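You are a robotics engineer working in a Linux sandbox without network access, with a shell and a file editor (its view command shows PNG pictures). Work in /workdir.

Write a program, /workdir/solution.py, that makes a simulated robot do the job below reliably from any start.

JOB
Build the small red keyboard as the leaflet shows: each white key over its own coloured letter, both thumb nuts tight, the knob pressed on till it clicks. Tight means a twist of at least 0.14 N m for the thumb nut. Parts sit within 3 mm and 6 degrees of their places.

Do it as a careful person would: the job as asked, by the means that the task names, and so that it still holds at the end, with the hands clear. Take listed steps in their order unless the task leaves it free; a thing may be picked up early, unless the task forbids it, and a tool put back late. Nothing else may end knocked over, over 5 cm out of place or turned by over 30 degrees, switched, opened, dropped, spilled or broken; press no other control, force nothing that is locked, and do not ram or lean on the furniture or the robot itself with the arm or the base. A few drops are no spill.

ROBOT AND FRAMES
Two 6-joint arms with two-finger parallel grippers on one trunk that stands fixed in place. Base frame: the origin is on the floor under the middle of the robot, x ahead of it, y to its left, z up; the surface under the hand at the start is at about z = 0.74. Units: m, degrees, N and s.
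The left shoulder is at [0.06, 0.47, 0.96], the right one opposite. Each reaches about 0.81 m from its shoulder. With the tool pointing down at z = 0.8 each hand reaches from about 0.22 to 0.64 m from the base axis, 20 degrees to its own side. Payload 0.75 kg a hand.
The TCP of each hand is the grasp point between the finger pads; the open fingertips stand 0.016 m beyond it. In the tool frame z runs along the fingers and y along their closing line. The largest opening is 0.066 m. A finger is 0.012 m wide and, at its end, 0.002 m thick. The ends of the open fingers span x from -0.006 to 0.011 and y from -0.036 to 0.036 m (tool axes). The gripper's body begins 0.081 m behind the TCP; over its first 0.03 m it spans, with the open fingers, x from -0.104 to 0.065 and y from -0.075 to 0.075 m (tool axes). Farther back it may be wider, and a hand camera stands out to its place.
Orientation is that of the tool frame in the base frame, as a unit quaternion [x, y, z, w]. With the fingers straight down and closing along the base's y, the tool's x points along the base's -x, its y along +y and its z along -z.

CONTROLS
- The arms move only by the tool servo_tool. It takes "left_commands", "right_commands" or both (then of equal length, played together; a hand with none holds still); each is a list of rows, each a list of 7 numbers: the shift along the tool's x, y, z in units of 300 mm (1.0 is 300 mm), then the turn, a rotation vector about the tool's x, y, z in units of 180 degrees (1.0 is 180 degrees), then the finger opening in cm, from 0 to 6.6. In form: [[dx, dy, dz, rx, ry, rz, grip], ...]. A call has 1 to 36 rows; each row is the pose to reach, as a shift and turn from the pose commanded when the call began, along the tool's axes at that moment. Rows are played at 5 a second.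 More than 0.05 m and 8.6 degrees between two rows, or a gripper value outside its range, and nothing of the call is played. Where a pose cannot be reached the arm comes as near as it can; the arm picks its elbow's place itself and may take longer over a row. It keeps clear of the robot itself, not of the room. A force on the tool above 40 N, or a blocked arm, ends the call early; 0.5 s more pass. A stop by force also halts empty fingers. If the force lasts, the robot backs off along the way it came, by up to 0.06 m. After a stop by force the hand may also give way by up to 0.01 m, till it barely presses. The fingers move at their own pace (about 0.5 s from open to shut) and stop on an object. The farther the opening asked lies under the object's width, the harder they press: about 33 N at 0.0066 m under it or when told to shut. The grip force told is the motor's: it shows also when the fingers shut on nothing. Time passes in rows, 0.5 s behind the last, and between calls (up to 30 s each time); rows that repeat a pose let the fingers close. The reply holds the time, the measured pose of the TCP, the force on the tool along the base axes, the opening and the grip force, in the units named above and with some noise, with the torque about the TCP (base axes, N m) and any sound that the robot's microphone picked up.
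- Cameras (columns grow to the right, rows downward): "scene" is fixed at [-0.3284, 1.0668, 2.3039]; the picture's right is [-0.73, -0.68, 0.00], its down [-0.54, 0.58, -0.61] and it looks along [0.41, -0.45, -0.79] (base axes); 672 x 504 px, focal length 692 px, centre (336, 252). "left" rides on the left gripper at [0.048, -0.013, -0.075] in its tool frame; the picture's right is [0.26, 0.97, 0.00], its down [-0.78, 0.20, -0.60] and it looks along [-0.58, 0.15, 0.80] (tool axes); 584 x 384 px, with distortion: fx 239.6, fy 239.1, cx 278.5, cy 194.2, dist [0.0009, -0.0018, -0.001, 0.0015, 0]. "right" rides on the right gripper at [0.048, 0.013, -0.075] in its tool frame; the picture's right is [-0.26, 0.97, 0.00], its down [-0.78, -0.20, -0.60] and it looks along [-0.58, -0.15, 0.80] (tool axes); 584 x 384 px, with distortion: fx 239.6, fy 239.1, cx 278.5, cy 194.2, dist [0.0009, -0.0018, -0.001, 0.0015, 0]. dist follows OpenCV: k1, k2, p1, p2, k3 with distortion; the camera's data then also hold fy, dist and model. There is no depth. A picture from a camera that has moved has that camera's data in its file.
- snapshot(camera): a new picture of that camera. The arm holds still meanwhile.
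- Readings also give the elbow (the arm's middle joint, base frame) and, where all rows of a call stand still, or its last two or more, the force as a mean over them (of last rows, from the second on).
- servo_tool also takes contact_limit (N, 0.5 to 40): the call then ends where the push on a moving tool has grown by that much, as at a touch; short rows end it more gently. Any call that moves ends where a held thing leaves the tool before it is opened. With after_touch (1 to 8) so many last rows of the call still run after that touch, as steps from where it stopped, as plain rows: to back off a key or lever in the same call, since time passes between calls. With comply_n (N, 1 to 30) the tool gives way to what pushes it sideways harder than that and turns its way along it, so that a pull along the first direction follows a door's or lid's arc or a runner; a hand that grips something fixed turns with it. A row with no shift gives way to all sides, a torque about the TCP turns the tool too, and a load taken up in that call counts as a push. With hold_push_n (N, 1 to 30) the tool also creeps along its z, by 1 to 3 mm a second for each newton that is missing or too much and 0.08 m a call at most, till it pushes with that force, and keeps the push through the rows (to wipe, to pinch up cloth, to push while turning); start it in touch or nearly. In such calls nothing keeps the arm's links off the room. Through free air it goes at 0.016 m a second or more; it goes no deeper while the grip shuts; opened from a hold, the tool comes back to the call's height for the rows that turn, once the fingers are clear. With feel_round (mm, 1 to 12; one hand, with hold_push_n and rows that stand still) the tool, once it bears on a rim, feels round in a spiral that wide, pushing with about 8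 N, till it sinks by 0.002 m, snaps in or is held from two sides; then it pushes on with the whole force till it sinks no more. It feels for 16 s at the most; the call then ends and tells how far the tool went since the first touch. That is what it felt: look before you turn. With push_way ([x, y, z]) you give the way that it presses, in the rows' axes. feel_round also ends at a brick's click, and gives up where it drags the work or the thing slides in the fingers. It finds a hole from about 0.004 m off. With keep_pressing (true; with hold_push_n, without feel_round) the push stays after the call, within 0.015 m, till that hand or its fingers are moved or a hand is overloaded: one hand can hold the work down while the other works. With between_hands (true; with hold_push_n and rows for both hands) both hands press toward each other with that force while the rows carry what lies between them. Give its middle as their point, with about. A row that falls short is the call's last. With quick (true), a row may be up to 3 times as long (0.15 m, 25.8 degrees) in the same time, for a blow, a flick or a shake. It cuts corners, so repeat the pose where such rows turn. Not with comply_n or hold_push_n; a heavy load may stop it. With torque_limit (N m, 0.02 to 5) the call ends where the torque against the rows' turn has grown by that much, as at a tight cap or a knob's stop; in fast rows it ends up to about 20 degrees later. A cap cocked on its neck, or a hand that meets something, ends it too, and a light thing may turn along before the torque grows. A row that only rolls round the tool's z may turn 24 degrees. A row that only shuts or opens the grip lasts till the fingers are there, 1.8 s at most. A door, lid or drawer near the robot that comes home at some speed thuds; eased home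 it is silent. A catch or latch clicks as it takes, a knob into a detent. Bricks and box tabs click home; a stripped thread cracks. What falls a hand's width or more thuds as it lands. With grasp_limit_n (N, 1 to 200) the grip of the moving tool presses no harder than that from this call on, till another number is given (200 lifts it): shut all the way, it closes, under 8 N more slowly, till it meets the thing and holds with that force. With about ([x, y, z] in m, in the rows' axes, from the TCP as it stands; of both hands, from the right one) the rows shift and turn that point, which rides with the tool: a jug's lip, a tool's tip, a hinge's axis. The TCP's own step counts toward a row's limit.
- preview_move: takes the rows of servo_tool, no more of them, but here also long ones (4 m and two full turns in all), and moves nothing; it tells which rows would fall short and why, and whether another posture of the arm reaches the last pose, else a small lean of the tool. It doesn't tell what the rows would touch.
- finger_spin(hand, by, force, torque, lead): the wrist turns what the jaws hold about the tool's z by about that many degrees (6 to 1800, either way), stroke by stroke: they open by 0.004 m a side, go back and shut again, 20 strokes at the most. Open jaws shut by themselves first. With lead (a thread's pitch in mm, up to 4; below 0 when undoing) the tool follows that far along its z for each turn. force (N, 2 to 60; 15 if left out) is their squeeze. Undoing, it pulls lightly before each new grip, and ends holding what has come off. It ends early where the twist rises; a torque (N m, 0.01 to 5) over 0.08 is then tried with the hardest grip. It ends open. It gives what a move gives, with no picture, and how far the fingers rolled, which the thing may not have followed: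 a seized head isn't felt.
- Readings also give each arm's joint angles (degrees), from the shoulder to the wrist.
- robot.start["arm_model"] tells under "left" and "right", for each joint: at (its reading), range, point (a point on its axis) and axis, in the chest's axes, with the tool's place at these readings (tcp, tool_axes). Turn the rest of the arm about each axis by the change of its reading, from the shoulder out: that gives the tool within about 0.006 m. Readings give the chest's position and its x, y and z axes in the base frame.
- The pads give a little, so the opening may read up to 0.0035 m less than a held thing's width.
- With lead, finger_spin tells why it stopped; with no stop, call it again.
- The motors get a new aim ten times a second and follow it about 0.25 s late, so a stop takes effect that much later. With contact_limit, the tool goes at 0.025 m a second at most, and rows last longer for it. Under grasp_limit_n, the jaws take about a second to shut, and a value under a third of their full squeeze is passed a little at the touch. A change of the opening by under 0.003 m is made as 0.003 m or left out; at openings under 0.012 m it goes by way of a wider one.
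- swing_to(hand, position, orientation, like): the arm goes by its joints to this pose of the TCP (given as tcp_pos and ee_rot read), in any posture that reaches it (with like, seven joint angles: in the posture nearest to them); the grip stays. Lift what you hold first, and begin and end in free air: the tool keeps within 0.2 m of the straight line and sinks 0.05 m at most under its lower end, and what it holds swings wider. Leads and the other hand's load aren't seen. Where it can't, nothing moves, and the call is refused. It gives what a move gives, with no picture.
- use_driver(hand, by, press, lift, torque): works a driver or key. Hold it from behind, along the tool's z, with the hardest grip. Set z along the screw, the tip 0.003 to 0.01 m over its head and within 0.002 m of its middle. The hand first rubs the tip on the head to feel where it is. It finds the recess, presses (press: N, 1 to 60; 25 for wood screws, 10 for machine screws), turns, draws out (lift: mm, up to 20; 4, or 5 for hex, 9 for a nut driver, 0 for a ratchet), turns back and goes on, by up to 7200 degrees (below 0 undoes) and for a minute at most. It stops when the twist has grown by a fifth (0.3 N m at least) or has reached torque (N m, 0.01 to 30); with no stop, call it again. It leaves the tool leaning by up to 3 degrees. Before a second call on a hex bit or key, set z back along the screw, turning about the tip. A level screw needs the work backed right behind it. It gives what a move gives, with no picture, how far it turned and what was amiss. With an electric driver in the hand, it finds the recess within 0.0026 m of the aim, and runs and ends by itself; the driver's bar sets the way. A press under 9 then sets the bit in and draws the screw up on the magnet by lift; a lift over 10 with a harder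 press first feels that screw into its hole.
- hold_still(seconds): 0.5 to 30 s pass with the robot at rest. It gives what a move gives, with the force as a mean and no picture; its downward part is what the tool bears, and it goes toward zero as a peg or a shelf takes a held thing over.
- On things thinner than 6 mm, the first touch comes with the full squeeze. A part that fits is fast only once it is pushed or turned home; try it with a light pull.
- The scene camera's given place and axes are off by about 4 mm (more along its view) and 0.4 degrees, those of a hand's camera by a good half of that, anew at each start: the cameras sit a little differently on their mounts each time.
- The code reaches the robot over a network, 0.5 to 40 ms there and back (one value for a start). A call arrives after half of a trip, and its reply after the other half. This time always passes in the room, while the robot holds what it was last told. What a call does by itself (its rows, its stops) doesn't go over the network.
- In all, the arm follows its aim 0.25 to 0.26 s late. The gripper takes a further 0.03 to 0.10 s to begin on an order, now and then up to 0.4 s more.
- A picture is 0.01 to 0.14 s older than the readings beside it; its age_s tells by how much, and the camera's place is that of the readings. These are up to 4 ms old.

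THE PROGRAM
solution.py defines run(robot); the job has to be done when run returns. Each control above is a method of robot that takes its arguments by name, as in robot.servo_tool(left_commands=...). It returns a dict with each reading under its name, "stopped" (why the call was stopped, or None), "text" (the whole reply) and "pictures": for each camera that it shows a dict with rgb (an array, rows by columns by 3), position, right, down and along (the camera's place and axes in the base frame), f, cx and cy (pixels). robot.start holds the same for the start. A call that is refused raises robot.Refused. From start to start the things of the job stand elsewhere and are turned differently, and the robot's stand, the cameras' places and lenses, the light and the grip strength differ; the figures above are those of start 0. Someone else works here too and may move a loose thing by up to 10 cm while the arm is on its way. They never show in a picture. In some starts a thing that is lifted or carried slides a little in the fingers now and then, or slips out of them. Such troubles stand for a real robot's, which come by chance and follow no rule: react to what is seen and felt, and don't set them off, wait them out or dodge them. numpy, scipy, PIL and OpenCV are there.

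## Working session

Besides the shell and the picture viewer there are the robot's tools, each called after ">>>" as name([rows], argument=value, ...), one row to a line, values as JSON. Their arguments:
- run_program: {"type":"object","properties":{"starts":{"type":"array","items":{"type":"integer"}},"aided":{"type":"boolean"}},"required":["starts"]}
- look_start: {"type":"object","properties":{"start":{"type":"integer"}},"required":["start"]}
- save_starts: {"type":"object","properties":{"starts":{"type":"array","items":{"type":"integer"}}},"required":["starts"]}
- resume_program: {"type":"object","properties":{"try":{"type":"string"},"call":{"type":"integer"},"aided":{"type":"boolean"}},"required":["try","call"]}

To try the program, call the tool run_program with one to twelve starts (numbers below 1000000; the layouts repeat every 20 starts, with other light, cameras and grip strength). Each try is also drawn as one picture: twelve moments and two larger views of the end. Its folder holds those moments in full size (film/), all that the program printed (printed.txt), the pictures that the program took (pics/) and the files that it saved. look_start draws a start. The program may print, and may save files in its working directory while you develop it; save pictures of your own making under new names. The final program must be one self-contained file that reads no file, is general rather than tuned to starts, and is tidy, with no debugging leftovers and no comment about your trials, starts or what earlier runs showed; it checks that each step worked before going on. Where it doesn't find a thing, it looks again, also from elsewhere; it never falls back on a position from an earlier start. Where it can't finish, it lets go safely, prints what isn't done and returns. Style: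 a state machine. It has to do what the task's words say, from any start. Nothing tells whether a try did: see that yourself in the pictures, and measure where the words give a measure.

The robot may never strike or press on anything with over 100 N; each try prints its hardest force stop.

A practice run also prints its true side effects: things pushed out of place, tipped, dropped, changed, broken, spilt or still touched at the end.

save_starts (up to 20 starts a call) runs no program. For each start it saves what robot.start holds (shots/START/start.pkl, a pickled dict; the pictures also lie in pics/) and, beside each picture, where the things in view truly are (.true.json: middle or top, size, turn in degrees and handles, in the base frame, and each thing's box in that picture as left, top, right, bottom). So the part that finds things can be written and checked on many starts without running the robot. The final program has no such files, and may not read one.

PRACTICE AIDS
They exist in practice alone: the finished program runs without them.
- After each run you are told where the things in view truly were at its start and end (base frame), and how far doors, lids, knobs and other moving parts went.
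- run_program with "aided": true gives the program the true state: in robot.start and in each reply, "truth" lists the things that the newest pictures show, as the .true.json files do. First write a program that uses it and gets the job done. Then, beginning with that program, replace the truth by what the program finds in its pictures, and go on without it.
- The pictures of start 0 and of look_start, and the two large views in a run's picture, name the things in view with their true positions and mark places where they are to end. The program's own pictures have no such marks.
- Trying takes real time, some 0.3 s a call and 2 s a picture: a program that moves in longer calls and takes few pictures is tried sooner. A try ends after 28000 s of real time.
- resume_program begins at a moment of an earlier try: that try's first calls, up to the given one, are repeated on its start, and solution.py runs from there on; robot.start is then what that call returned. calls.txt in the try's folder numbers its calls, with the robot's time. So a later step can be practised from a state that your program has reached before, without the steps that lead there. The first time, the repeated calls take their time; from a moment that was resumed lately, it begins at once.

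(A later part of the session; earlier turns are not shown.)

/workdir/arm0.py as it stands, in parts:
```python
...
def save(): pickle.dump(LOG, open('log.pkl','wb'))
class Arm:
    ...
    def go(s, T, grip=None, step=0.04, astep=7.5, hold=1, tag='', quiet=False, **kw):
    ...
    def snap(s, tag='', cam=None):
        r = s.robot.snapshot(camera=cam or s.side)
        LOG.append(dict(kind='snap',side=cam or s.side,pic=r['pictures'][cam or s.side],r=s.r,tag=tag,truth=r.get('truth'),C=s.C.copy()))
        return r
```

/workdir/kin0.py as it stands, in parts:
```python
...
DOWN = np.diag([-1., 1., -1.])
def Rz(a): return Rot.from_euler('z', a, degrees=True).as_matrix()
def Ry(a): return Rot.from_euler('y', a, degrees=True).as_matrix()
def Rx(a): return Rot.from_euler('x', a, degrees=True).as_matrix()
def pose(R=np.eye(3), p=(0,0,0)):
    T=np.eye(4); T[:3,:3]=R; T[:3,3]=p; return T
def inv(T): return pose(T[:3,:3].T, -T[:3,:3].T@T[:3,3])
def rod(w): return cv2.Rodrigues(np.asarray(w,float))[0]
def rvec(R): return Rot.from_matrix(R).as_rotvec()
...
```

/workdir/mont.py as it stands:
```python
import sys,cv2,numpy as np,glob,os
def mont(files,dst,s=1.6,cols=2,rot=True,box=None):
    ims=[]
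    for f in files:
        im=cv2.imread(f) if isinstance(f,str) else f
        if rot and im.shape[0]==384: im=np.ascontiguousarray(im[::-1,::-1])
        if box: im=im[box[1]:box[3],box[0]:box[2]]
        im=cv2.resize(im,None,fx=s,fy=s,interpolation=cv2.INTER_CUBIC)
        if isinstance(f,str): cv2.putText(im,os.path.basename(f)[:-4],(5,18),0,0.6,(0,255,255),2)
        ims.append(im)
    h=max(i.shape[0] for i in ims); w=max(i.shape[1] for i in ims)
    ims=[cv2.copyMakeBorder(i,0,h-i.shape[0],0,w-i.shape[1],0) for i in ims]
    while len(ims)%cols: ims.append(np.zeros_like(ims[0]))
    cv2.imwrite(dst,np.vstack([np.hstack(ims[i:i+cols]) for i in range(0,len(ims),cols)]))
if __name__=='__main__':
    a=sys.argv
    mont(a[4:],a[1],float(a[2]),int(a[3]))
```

```bash
cd /workdir; python3 - <<'E'
from kin0 import *
from mont import mont
L=pickle.load(open('runs/003_start0/log.pkl','rb'))
S=[e for e in L if e['kind']=='snap']
ims=[]
for i,e in enumerate(S[:31]):
    im=np.ascontiguousarray(e['pic']['rgb'][::-1,::-1,::-1]); cv2.putText(im,str(i),(5,25),0,0.8,(0,255,255),2); ims.append(im)
mont([ims[i] for i in [3,5,10,11,13,14,19,22,25,28,29,30]],'v/a.png',1.1,3,rot=False)
E
```

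```text
(no output)
```

View /workdir/v/a.png

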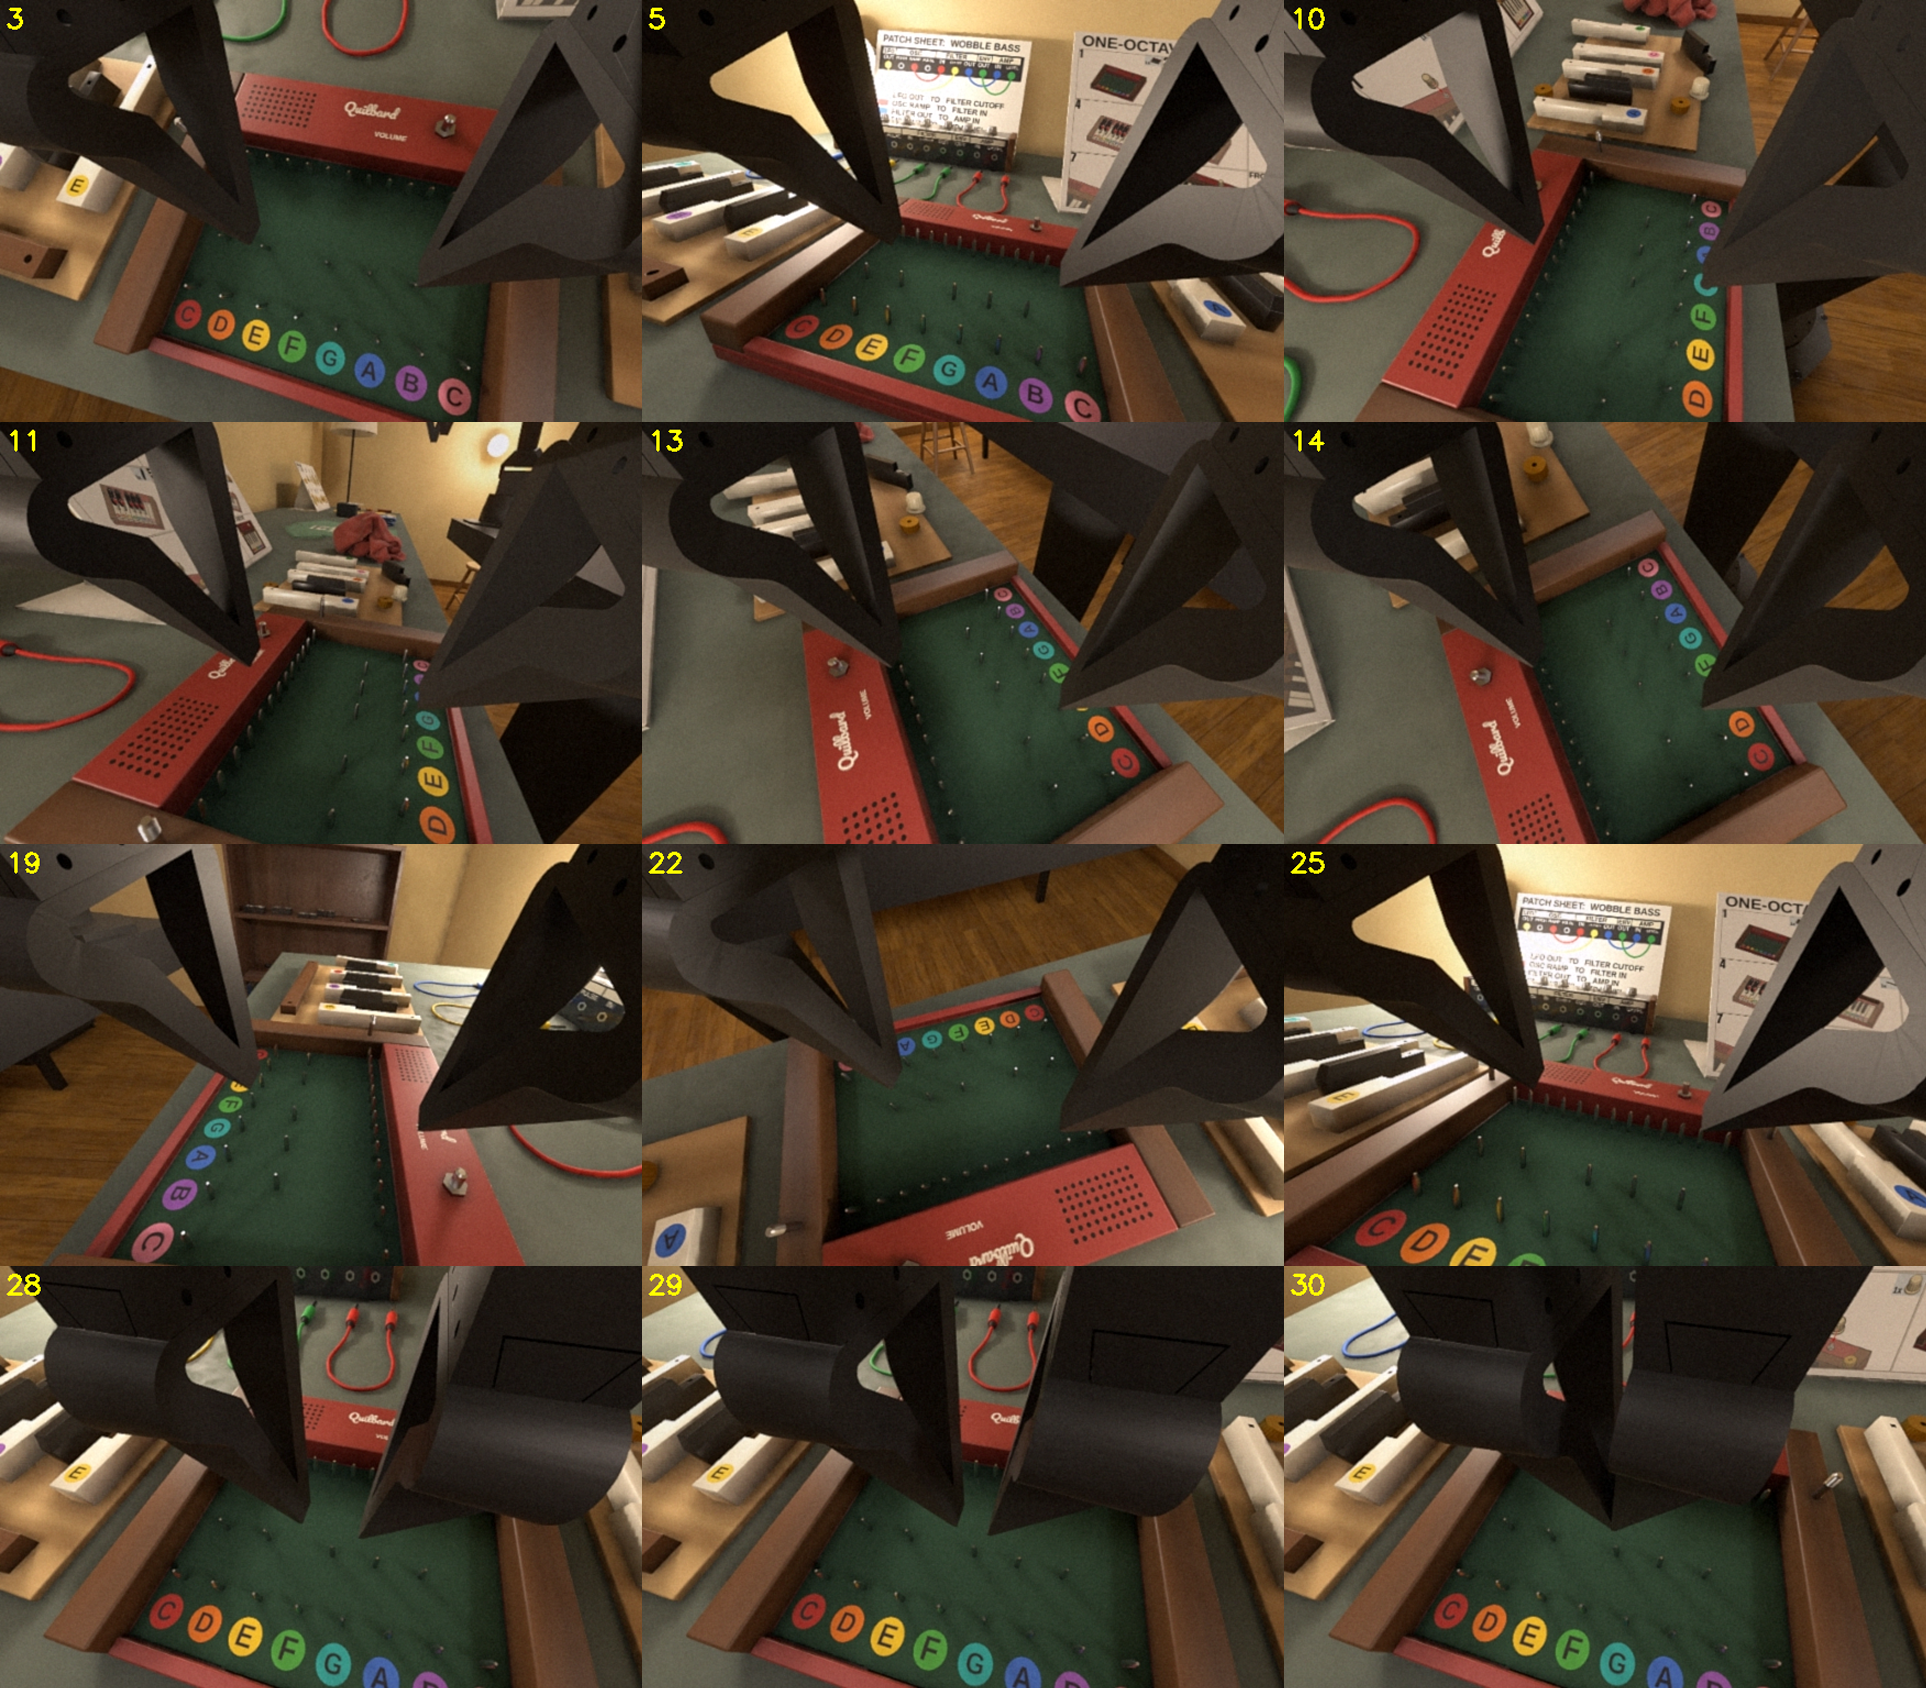

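```bash
cd /workdir; cat > sfm.py <<'E'
from kin0 import *
import sys
from scipy.optimize import least_squares
from scipy.sparse import lil_matrix
def camT(p):
    R=Rot.from_matrix(np.array([p['right'],p['down'],p['along']]).T).as_matrix(); return pose(R,p['position'])
K=np.array([[239.6,0,278.5],[0,239.1,194.2],[0,0,1]]); D=np.array([0.0009,-0.0018,-0.001,0.0015,0])
def und(u): return cv2.undistortPoints(np.asarray(u,float).reshape(-1,1,2),K,D).reshape(-1,2)
if __name__=='__main__':
    L=pickle.load(open('runs/003_start0/log.pkl','rb'))
    S=[e for e in L if e['kind']=='snap']
    G=np.array([e['pic']['rgb'].max(2) for e in S[:28]])
    fing=(np.percentile(G,80,axis=0)<0) 
    sift=cv2.SIFT_create(contrastThreshold=0.02)
    F=[]
    for e in S:
        g=cv2.cvtColor(e['pic']['rgb'],cv2.COLOR_RGB2GRAY); g=cv2.resize(g,None,fx=2,fy=2,interpolation=cv2.INTER_CUBIC)
        k,d=sift.detectAndCompute(g,None); u=(np.array([p.pt for p in k])-0.25+0.5)/2-0.5
        d=np.sqrt(d/d.sum(1,keepdims=True)); sz=np.array([p.size for p in k])
        m=sz<14
        F.append((u[m],d[m].astype('f4')))
    Ts=[camT(e['pic']) for e in S]
    par={}
    def find(a):
        while par.setdefault(a,a)!=a: a=par[a]
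        return a
    bf=cv2.BFMatcher()
    for i in range(len(S)):
        for j in range(i):
            m=[a for a,b in bf.knnMatch(F[i][1],F[j][1],2) if a.distance<0.72*b.distance]
            m=[a for a in m if np.linalg.norm(F[i][0][a.queryIdx]-F[j][0][a.trainIdx])>1.5]
            if len(m)<15: continue
            a=und(F[i][0][[x.queryIdx for x in m]]); b=und(F[j][0][[x.trainIdx for x in m]])
            E,inl=cv2.findEssentialMat(a,b,np.eye(3),cv2.RANSAC,0.999,0.7/240)
            if inl is None or inl.sum()<12: continue
            for x,o in zip(m,inl.ravel()):
                if o: par[find((i,x.queryIdx))]=find((j,x.trainIdx))
    tr={}
    for a in list(par): tr.setdefault(find(a),[]).append(a)
    obs=[];X=[]
    for t in tr.values():
        if len(t)<3 or len({a for a,b in t})<len(t): continue
        A=np.zeros((3,3));B=np.zeros(3);ds=[]
        for i,k in t:
            d=Ts[i][:3,:3]@np.r_[und(F[i][0][k])[0],1]; d/=np.linalg.norm(d); P=np.eye(3)-np.outer(d,d); A+=P;B+=P@Ts[i][:3,3]; ds.append(d)
        if np.min(np.array(ds)@np.array(ds).T)>np.cos(0.12): continue
        x=np.linalg.solve(A,B)
        if min((inv(Ts[i])@np.r_[x,1])[2] for i,k in t)<0.06: continue
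        for i,k in t: obs.append((i,len(X),*und(F[i][0][k])[0]))
        X.append(x)
    obs=np.array(obs);X=np.array(X); print(len(X),len(obs),np.bincount(obs[:,0].astype(int)))
    pickle.dump((obs,X,Ts),open('sfm_obs.pkl','wb'))
E
time python3 sfm.py
cat > ba.py <<'E'
from kin0 import *
import scipy.sparse as sp, scipy.sparse.linalg as sl
obs,X,Ts=pickle.load(open('sfm_obs.pkl','rb')); T0=[t.copy() for t in Ts]; Ts=np.array(Ts)
ci=obs[:,0].astype(int);pi=obs[:,1].astype(int);n=len(Ts)
def skew(v):
    z=np.zeros(len(v)); return np.array([[z,-v[:,2],v[:,1]],[v[:,2],z,-v[:,0]],[-v[:,1],v[:,0],z]]).transpose(2,0,1)
for it in range(40):
    R=Ts[ci,:3,:3]; pc=np.einsum('nji,nj->ni',R,X[pi]-Ts[ci,:3,3]); z=np.maximum(pc[:,2],0.02)
    r=(pc[:,:2]/z[:,None]-obs[:,2:])*240
    Jp=np.zeros((len(r),2,3));Jp[:,0,0]=Jp[:,1,1]=240/z;Jp[:,:,2]=-240*pc[:,:2]/z[:,None]**2
    Jc=np.concatenate([-Jp,Jp@skew(pc)],2); Jx=Jp@R.transpose(0,2,1)
    s=max(0.5,10*0.75**it); w=1/np.sqrt(1+(r**2).sum(1)/s**2)/0.4
    rows=np.arange(2*len(r)).reshape(-1,2,1)
    cols=np.concatenate([ci[:,None]*6+np.arange(6),6*n+pi[:,None]*3+np.arange(3)],1)[:,None,:]
    V=np.concatenate([Jc,Jx],2)*w[:,None,None]
    J=sp.csr_matrix((V.ravel(),(np.broadcast_to(rows,V.shape).ravel(),np.broadcast_to(cols,V.shape).ravel())),shape=(2*len(r),6*n+3*len(X)))
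    pw=np.r_[np.tile([1/.008]*3+[1/.05]*3,n),np.full(3*len(X),1.)]
    pr=np.r_[np.concatenate([np.r_[T[:3,:3].T@(T[:3,3]-t[:3,3]),rvec(t[:3,:3].T@T[:3,:3])] for T,t in zip(Ts,T0)]),np.zeros(3*len(X))]
    d=-sl.spsolve((J.T@J+sp.diags(pw**2)).tocsc(),J.T@(r*w[:,None]).ravel()+pw**2*pr)
    for i in range(n): Ts[i]=Ts[i]@pose(rod(d[6*i+3:6*i+6]),d[6*i:6*i+3])
    X=X+d[6*n:].reshape(-1,3)
print('median',np.median(np.linalg.norm(r,axis=1)))
for i in list(range(0,31,2))+list(range(31,n)):
    print(i,np.round((Ts[i]-T0[i])[:3,3]*1000,1),np.round(np.degrees(rvec(Ts[i][:3,:3]@T0[i][:3,:3].T)),2),(ci==i).sum())
pickle.dump((X,Ts),open('sfm_res.pkl','wb'))
E
time python3 ba.py
```

```text
827 7168 [224 175 123 103 144 107 110 138 115  86  47  22  53  54  73  65 151 142  65  50  82  68  52  76 175  71  97 100  66  64  58 177 179 162 155 151 172 142 194 188 196 145
 168 170 194 184 171 180 171 200 213 194 218 153 135]
median 0.21569907294260954
0 [ 1.2 -0.8 -0.7] [ 0.11  0.03 -0.2 ] 224
2 [1.  3.2 0. ] [-0.98  0.16 -0.03] 123
4 [ 0.5 -3.6 -0.2] [ 1.04  0.08 -0.11] 144
6 [-2.7  2.2 -0.1] [-0.    0.15 -0.25] 110
8 [ 0.1 -0.7 -0.1] [ 0.17  0.03 -0.23] 115
10 [-0.9  0.1 -0.1] [ 0.25 -0.21 -0.26] 47
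12 [ 1.5 -0.4  0.6] [ 0.46  0.44 -0.13] 53
14 [ 1.2 -1.7  0.5] [ 0.96  0.16 -0.09] 73
16 [ 0.9  1.2 -0.1] [-0.46  0.11 -0.14] 151
18 [ 1.5  0.7 -0.1] [-0.18 -0.14 -0.2 ] 65
20 [-2.2  1.2  0.2] [-0.51 -1.04 -0.2 ] 82
22 [-0.8  0.4  0.6] [ 0.28 -0.69 -0.29] 52
24 [ 0.6  1.5 -0.2] [-0.47  0.06 -0.15] 175
26 [0.3 0.3 1.1] [-0.45  1.04  0.07] 97
28 [ 0.  -0.7  0.2] [-0.01  0.04 -0.26] 66
30 [ 0.3 -0.7  0.3] [-0.02  0.14 -0.26] 58
31 [-0.   0.1  0.2] [-0.02  0.11 -0.25] 177
32 [-0.2  0.1  0. ] [ 0.01  0.12 -0.24] 179
33 [-0.1  0.7  0. ] [-0.    0.12 -0.25] 162
34 [-0.2  0.3  0.1] [-0.04  0.15 -0.26] 155
35 [-0.1  0.2  0.1] [-0.03  0.13 -0.24] 151
36 [-0.1 -0.   0.1] [-0.04  0.14 -0.27] 172
37 [ 0.1 -0.3  0.1] [-0.07  0.11 -0.25] 142
38 [-0.1 -0.3  0. ] [-0.02  0.11 -0.27] 194
39 [-0.3 -0.2 -0.1] [ 0.01  0.1  -0.25] 188
40 [-0.4 -0.3 -0.1] [ 0.03  0.1  -0.26] 196
41 [-1.  -0.3  0.1] [-0.05  0.13 -0.24] 145
42 [-0.8 -0.2  0.2] [-0.03  0.15 -0.25] 168
43 [-0.4  0.1  0.2] [ 0.    0.16 -0.24] 170
44 [-0.3 -0.2  0.3] [ 0.02  0.1  -0.25] 194
45 [ 0.4 -0.   0.2] [-0.01  0.08 -0.23] 184
46 [ 0.2 -0.3  0.2] [-0.02  0.07 -0.24] 171
47 [-0.1  0.   0.1] [-0.02  0.11 -0.26] 180
48 [-0.2 -0.4  0.1] [-0.03  0.14 -0.26] 171
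49 [ 0.2 -0.2  0. ] [-0.05  0.11 -0.24] 200
50 [-0.1 -0.1 -0.3] [ 0.05  0.06 -0.24] 213
51 [-0.1  0.2  0. ] [ 0.03  0.07 -0.23] 194
52 [-0.2 -0.1 -0.1] [ 0.06  0.07 -0.24] 218
53 [-0.2 -0.1 -0.1] [ 0.05  0.07 -0.26] 153
54 [ 0.1 -0.4  0.1] [-0.04  0.13 -0.27] 135
real	1m40.298s
user	2m16.152s
sys	0m1.512s

real	0m14.773s
user	0m14.230s
sys	0m0.665s
```

```bash
cd /workdir; cat > ortho.py <<'E'
from kin0 import *
from sfm import K,D
L=pickle.load(open('runs/003_start0/log.pkl','rb'))
S=[e for e in L if e['kind']=='snap']
X,Ts=pickle.load(open('sfm_res.pkl','rb'))
def proj(T,P):
    pc=(P-T[:3,3])@T[:3,:3]; x=pc[...,0]/pc[...,2]; y=pc[...,1]/pc[...,2]; r2=x*x+y*y
    k=1+D[0]*r2+D[1]*r2*r2
    u=239.6*(x*k+2*D[2]*x*y+D[3]*(r2+2*x*x))+278.5; v=239.1*(y*k+D[2]*(r2+2*y*y)+2*D[3]*x*y)+194.2
    bad=(pc[...,2]<0.02)|(r2>4); u[bad]=-99
    return np.stack([u,v],-1)
FM=np.zeros((384,584),np.uint8)
for poly in ([(0,0),(200,0),(215,60),(240,205),(228,226),(130,178),(60,150),(0,140)],[(584,0),(490,0),(375,245),(378,266),(584,260)]):
    cv2.fillPoly(FM,[np.array([(583-x,383-y) for x,y in poly])],255)
FM=cv2.dilate(FM,np.ones((7,7),np.uint8))
def sample(C,P,idx=range(28)):
    out=[]
    for i in idx:
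        u=proj(inv(C)@Ts[i],P).astype('f4')
        im=cv2.remap(S[i]['pic']['rgb'].astype('f4'),u[...,0],u[...,1],cv2.INTER_CUBIC,borderValue=(np.nan,)*3)
        im[cv2.remap(FM,u[...,0],u[...,1],cv2.INTER_NEAREST,borderValue=255)>0]=np.nan
        out.append(im)
    return np.array(out)
if __name__=='__main__':
    C=pose(Rz(-93),[0.418,0.274,0.74]); P=(X-C[:3,3])@C[:3,:3]*1000
    m=(abs(P[:,0])<130)&(abs(P[:,1])<110)&(abs(P[:,2])<80)
    def plane(Q):
        w=np.ones(len(Q))
        for i in range(30):
            A=np.c_[Q[:,:2],np.ones(len(Q))]; c=np.linalg.lstsq(A*w[:,None],Q[:,2]*w,rcond=None)[0]; r=Q[:,2]-A@c; w=1/np.sqrt(1+(r/0.3)**2)
        return c,np.median(abs(r)),len(Q)
    print('panel',plane(P[m&(P[:,1]>50)&(abs(P[:,0])<90)&(P[:,2]>25)]))
    print('bed',plane(P[m&(P[:,1]<-50)&(abs(P[:,0])<95)]))
    try:
        import matplotlib; print('mpl')
    except Exception as e: print(e)
    im=np.full((900,1100,3),255,np.uint8)
    for p in P[m]:
        cv2.circle(im,(int(550+p[0]*4),int(450-p[1]*4)),2,(0,0,255),-1); 
    for p in P[m][::3]: cv2.putText(im,'%.0f'%p[2],(int(550+p[0]*4),int(450-p[1]*4)),0,0.35,(0,0,0),1)
    cv2.imwrite('v/a.png',im)
E
python3 ortho.py; python3 -c "import numba" ; python3 -c "import mujoco"; python3 -c "import torch"; python3 -c "import sklearn"; which gcc g++ cc
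```

```text
panel (array([ 0.012 ,  0.0088, 35.3429]), np.float64(0.3983794309895963), 174)
bed (array([ 0.0102, -0.0106, 14.9898]), np.float64(0.40535503118785954), 133)
No module named 'matplotlib'Traceback (most recent call last):
  File "<string>", line 1, in <module>
    import numba
ModuleNotFoundError: No module named 'numba'
Traceback (most recent call last):
  File "<string>", line 1, in <module>
    import torch
ModuleNotFoundError: No module named 'torch'
Traceback (most recent call last):
  File "<string>", line 1, in <module>
    import sklearn
ModuleNotFoundError: No module named 'sklearn'
which: no gcc in (/usr/local/sbin:/usr/local/bin:/usr/sbin:/usr/bin:/sbin:/bin)
which: no g++ in (/usr/local/sbin:/usr/local/bin:/usr/sbin:/usr/bin:/sbin:/bin)
which: no cc in (/usr/local/sbin:/usr/local/bin:/usr/sbin:/usr/bin:/sbin:/bin)
```

View /workdir/v/a.png

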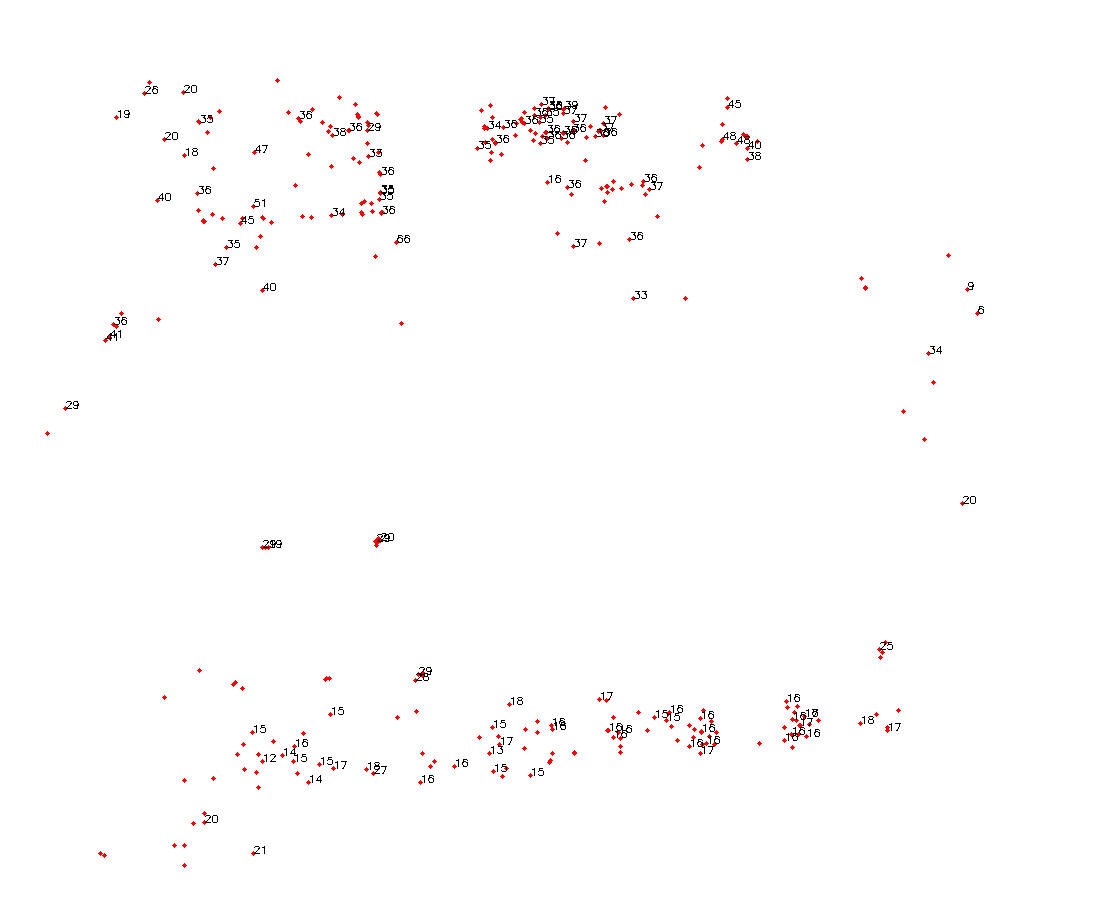

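```bash
cd /workdir; cat > o2.py <<'E'
from ortho import *
import warnings; warnings.simplefilter('ignore')
C=pose(Rz(-93),[0.418,0.274,0.74])@pose(Ry(-0.68)@Rx(0.3)@Rz(4.3),[0,0,0])
def top(C,z,s=5,xr=(-130,130),yr=(-108,108)):
    x,y=np.meshgrid(np.arange(xr[0],xr[1],1/s),np.arange(yr[1],yr[0],-1/s))
    P=np.stack([x,y,0*x+z],-1)/1000
    im=np.nanmedian(sample(C,P),0); im=np.clip(np.nan_to_num(im)/255,0,1)**0.7*255
    im=np.ascontiguousarray(im[...,::-1].astype('u1'))
    for a in range(-120,130,10):
        u=int((a-xr[0])*s); cv2.line(im,(u,0),(u,8),(0,255,255),1); cv2.putText(im,str(a),(u-10,20),0,0.35,(0,255,255))
        v=int((yr[1]-a)*s); cv2.line(im,(0,v),(8,v),(0,255,255),1); cv2.putText(im,str(a),(10,v+4),0,0.35,(0,255,255))
    return im
if __name__=='__main__':
    cv2.imwrite('v/a.png',np.hstack([top(C,15.5,3.6),top(C,35.3,3.6)]))
E
python3 o2.py
```

```text
(no output)
```

View /workdir/v/a.png

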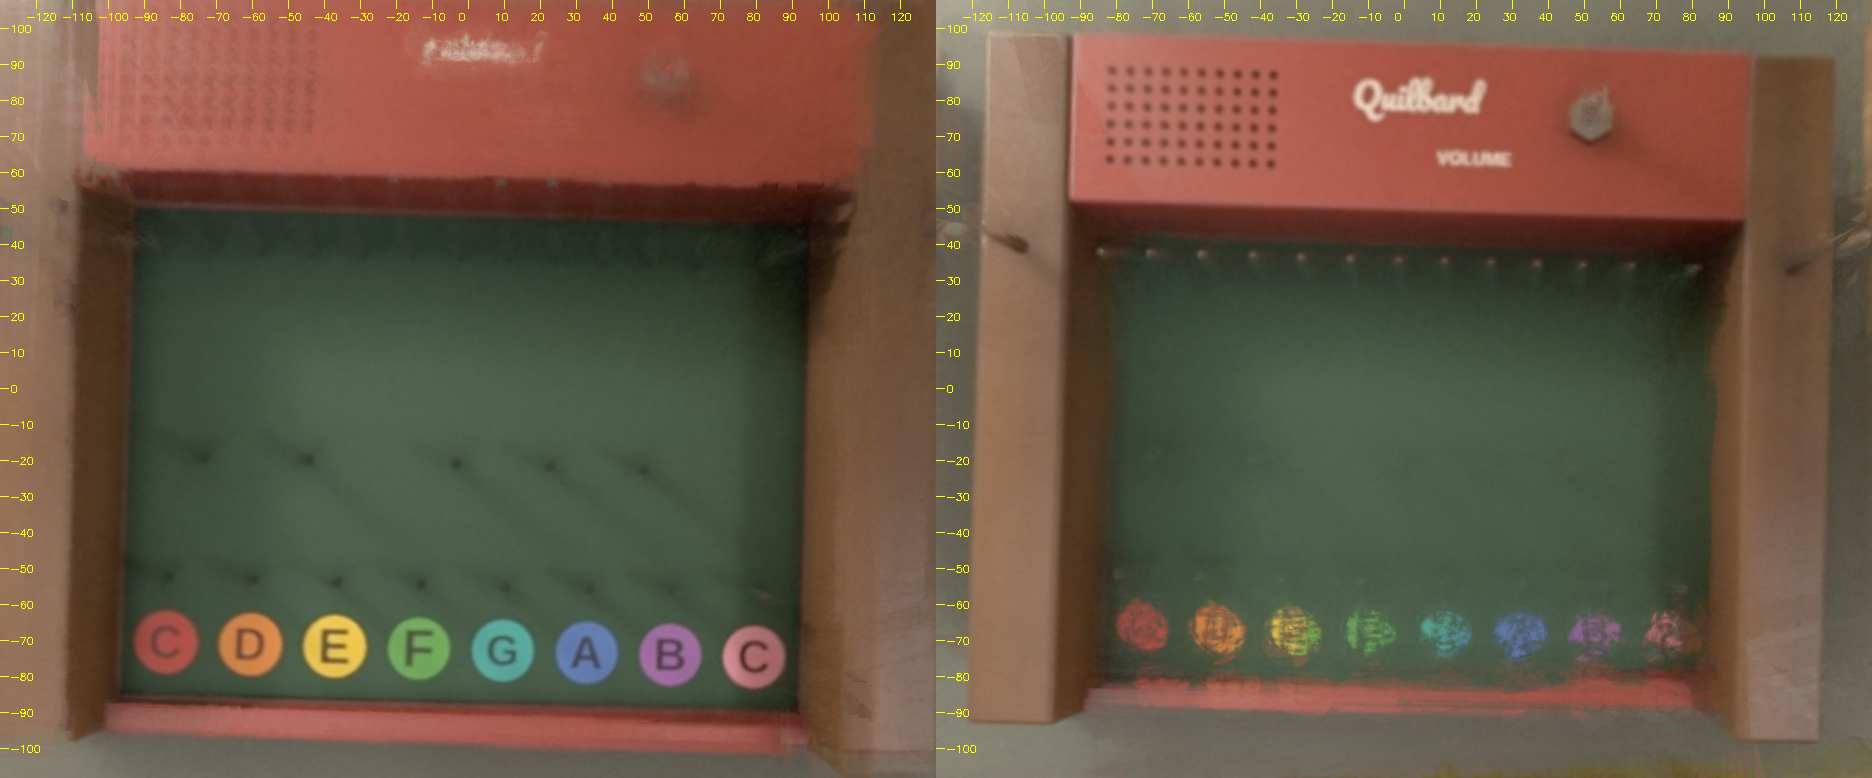

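```bash
cd /workdir; cat > o3.py <<'E'
import ortho
from o2 import *
C=C@pose(Rz(-1.45),[-0.0010,0.0,0])
sc=23.5/23.3
ortho.Ts[:,:3,3]=(ortho.Ts[:,:3,3]-C[:3,3]-[0,0,.0155])*sc+C[:3,3]+[0,0,.0155]
def secY(y,idx,s=7,xr=(-125,125),zr=(0,64),fn=np.nanmedian):
    x,z=np.meshgrid(np.arange(xr[0],xr[1],1/s),np.arange(zr[1],zr[0],-1/s))
    im=fn(sample(C,np.stack([x,0*x+y,z],-1)/1000,idx),0); im=np.clip(np.nan_to_num(im)/200,0,1)**0.7*255
    im=np.ascontiguousarray(im[...,::-1].astype('u1'))
    for a in range(-120,130,10):
        u=int((a-xr[0])*s); cv2.line(im,(u,0),(u,8),(0,255,255),1); cv2.putText(im,str(a),(u-10,20),0,0.35,(0,255,255))
    for a in range(0,70,5):
        v=int((zr[1]-a)*s); cv2.line(im,(0,v),(8,v),(0,255,255),1); cv2.putText(im,str(a),(10,v+4),0,0.35,(0,255,255))
    return im
if __name__=='__main__':
    idx=[0,1,4,5,6,7,8,15,17,25,26,27]
    cv2.imwrite('v/a.png',np.vstack([secY(37,idx,zr=(10,64)),secY(-20.6,idx,zr=(10,38)),secY(-55.2,idx,zr=(10,38)),secY(-96,[4,5,15,25,2,3,0],zr=(-3,42)),secY(78,idx,zr=(30,64))]))
    pickle.dump((C,ortho.Ts),open('frame.pkl','wb'))
E
python3 o3.py
```

```text
(no output)
```

View /workdir/v/a.png

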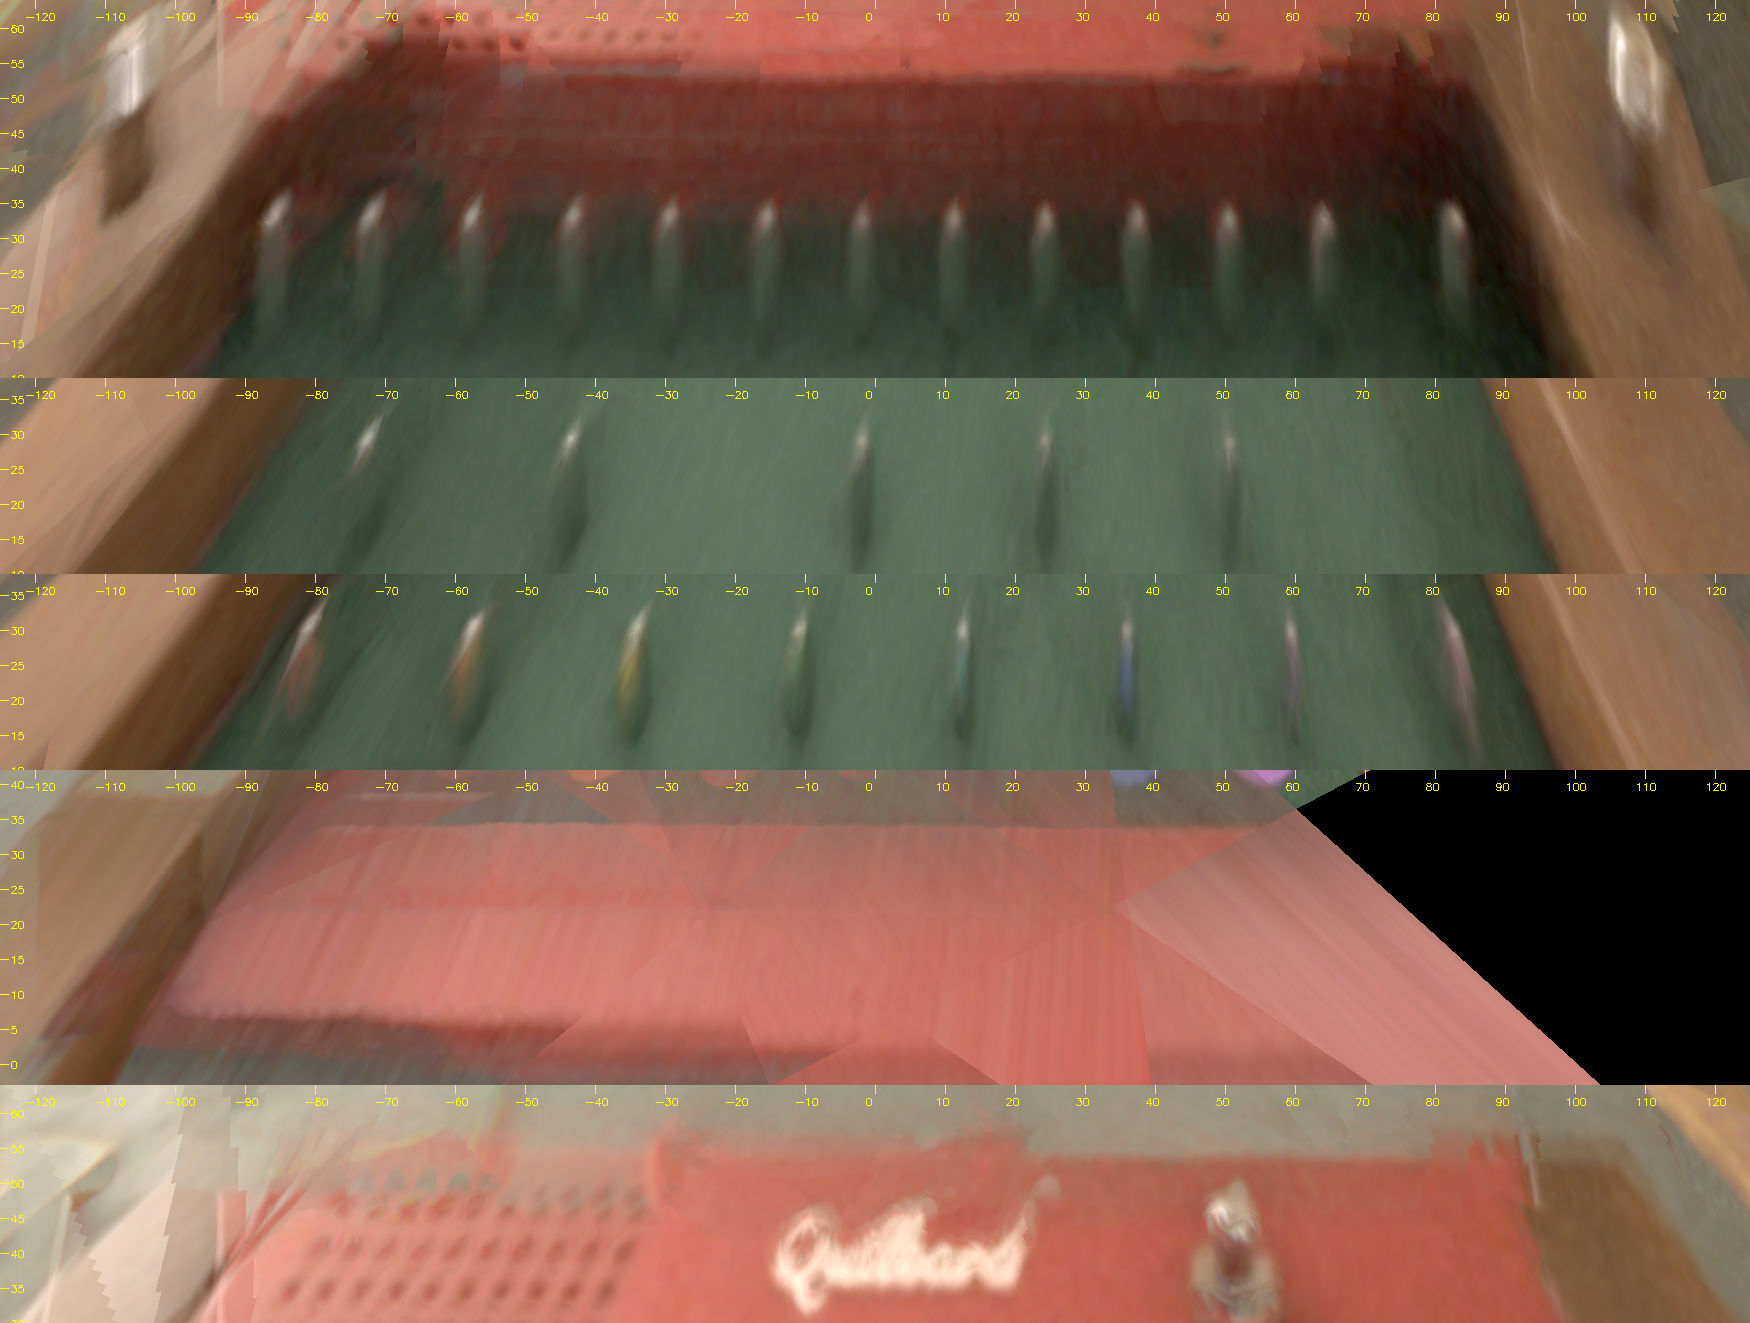

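```bash
cd /workdir; cat kin0.py arm0.py > solution.py; cat >> solution.py <<'E'
def run(robot):
    A = {s:Arm(robot,s) for s in ('left','right')}
    def view(side,c,yaw,tilt,dist,zmin=0.81,tag=''):
        sg=1 if side=='left' else -1
        CAM=np.array([0.048,-0.013*sg,-0.075])
        R=Rz(yaw)@Ry(tilt)@DOWN
        ray=np.array([-0.30,0.12*sg,0.945])
        p=np.array(c)-R@ray*dist-R@CAM
        p[2]=max(p[2],zmin)
        if A[side].go(pose(R,p),hold=2,quiet=True,tag=tag): A[side].snap(tag)
    R=A['right']
    view('right',[0.42,-0.12,0.75],0,10,0.25,tag='board')
    k=[0.473,-0.269,0.75]
    view('right',k,-40,0,0.2,tag='side')
    view('right',k,-71,-25,0.16,tag='side')
    view('right',[0.445,-0.279,0.75],-71,-35,0.125,0.79,tag='side')
    view('right',[0.52,-0.253,0.75],-71,-35,0.125,0.79,tag='side')
    view('right',k,-40,0,0.2,tag='side')
    for yaw,tilt in [(0,10),(0,-20),(50,-30),(90,-35),(90,10)]:
        view('right',[0.446,-0.181,0.76],yaw,tilt,0.135,tag='black')
    for yaw,tilt in [(90,-30),(40,10),(0,-20)]:
        view('right',[0.355,-0.19,0.755],yaw,tilt,0.13,tag='knob')
    for yaw,tilt in [(0,10),(60,-35),(30,-35)]:
        view('right',[0.323,-0.037,0.752],yaw,tilt,0.13,tag='nut')
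    R.go(pose(DOWN,[0.35,-0.2,0.95]))
    for g in [6.6,5,3.5,2.2,1.2,0,6.6]:
        R.go(R.C,g,hold=4,quiet=True); R.snap('grip')
    L=A['left']
    for c,yaw,tilt,d in [([.38,.5,.75],0,10,.26),([.42,.42,.76],0,10,.15),([.42,.5,.76],0,10,.15),([.42,.59,.76],0,10,.15),([.42,.6,.76],-60,-20,.15),([.3,.62,.75],-90,-20,.14),([.3,.53,.75],-90,10,.2),([.3,.43,.75],-90,10,.13),([.3,.43,.75],0,10,.13),([.3,.43,.75],70,-25,.13),([.42,.38,.75],70,-25,.15)]:
        view('left',c,yaw,tilt,d,0.83,tag='lb')
    for yaw,tilt in [(0,-25),(-60,-35),(-120,-35)]:
        view('left',[0.444,0.128,0.785],yaw,tilt,0.115,0.815,tag='shaft')
    save()
E
```

```text
(no output)
```

>>> run_program(starts=[8], aided=true)

```text
start 8: the program ran to its end; ended at 80 s after 77 calls; force stops 0; side effects: none; picture: runs/005_start8/film.png
truly, at the start (base frame, m): small keyboard case middle [0.37, 0.186, 0.77], turned -94.0 degrees; piano key middle [0.425, 0.536, 0.756], turned -84.0 degrees; piano key middle [0.444, -0.082, 0.756], turned -89.0 degrees; piano key middle [0.442, 0.373, 0.756], turned -84.0 degrees; piano key middle [0.473, -0.269, 0.751], turned -71.0 degrees; piano key middle [0.417, 0.618, 0.756], turned -84.0 degrees; piano key middle [0.38, 0.013, 0.756], turned -94.0 degrees; piano key middle [0.434, 0.455, 0.756], turned -84.0 degrees; wide piano key middle [0.311, -0.179, 0.755], turned 10.0 degrees; piano key middle [0.421, 0.577, 0.762], turned -84.0 degrees; piano key middle [0.429, 0.496, 0.762], turned -84.0 degrees; piano key middle [0.438, 0.414, 0.762], turned -84.0 degrees; piano key middle [0.444, -0.033, 0.762], turned -89.0 degrees; piano key middle [0.446, -0.181, 0.762], turned -89.0 degrees; key rail middle [0.302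, 0.532, 0.753], turned 98.0 degrees; thumb nut middle [0.323, -0.037, 0.752], turned -178.0 degrees
truly, at the end (base frame, m): small keyboard case middle [0.37, 0.186, 0.77], turned -94.0 degrees; piano key middle [0.425, 0.536, 0.756], turned -84.0 degrees; piano key middle [0.444, -0.082, 0.756], turned -89.0 degrees; piano key middle [0.442, 0.373, 0.756], turned -84.0 degrees; piano key middle [0.473, -0.269, 0.751], turned -71.0 degrees; piano key middle [0.417, 0.618, 0.756], turned -84.0 degrees; piano key middle [0.38, 0.013, 0.756], turned -94.0 degrees; piano key middle [0.434, 0.455, 0.756], turned -84.0 degrees; wide piano key middle [0.311, -0.179, 0.755], turned 10.0 degrees; piano key middle [0.421, 0.577, 0.762], turned -84.0 degrees; piano key middle [0.429, 0.496, 0.762], turned -84.0 degrees; piano key middle [0.438, 0.414, 0.762], turned -84.0 degrees; piano key middle [0.444, -0.033, 0.762], turned -89.0 degrees; piano key middle [0.446, -0.181, 0.762], turned -89.0 degrees; key rail middle [0.302, 0.532, 0.753], turned 98.0 degrees; thumb nut middle [0.323, -0.037, 0.752], turned -178.0 degrees
 right cmd [ 0.35 -0.2   0.95] err mm [72.2 32.4 -0.3] F [-8.4, -7.5, -1.8] gap 0.0659 None
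```

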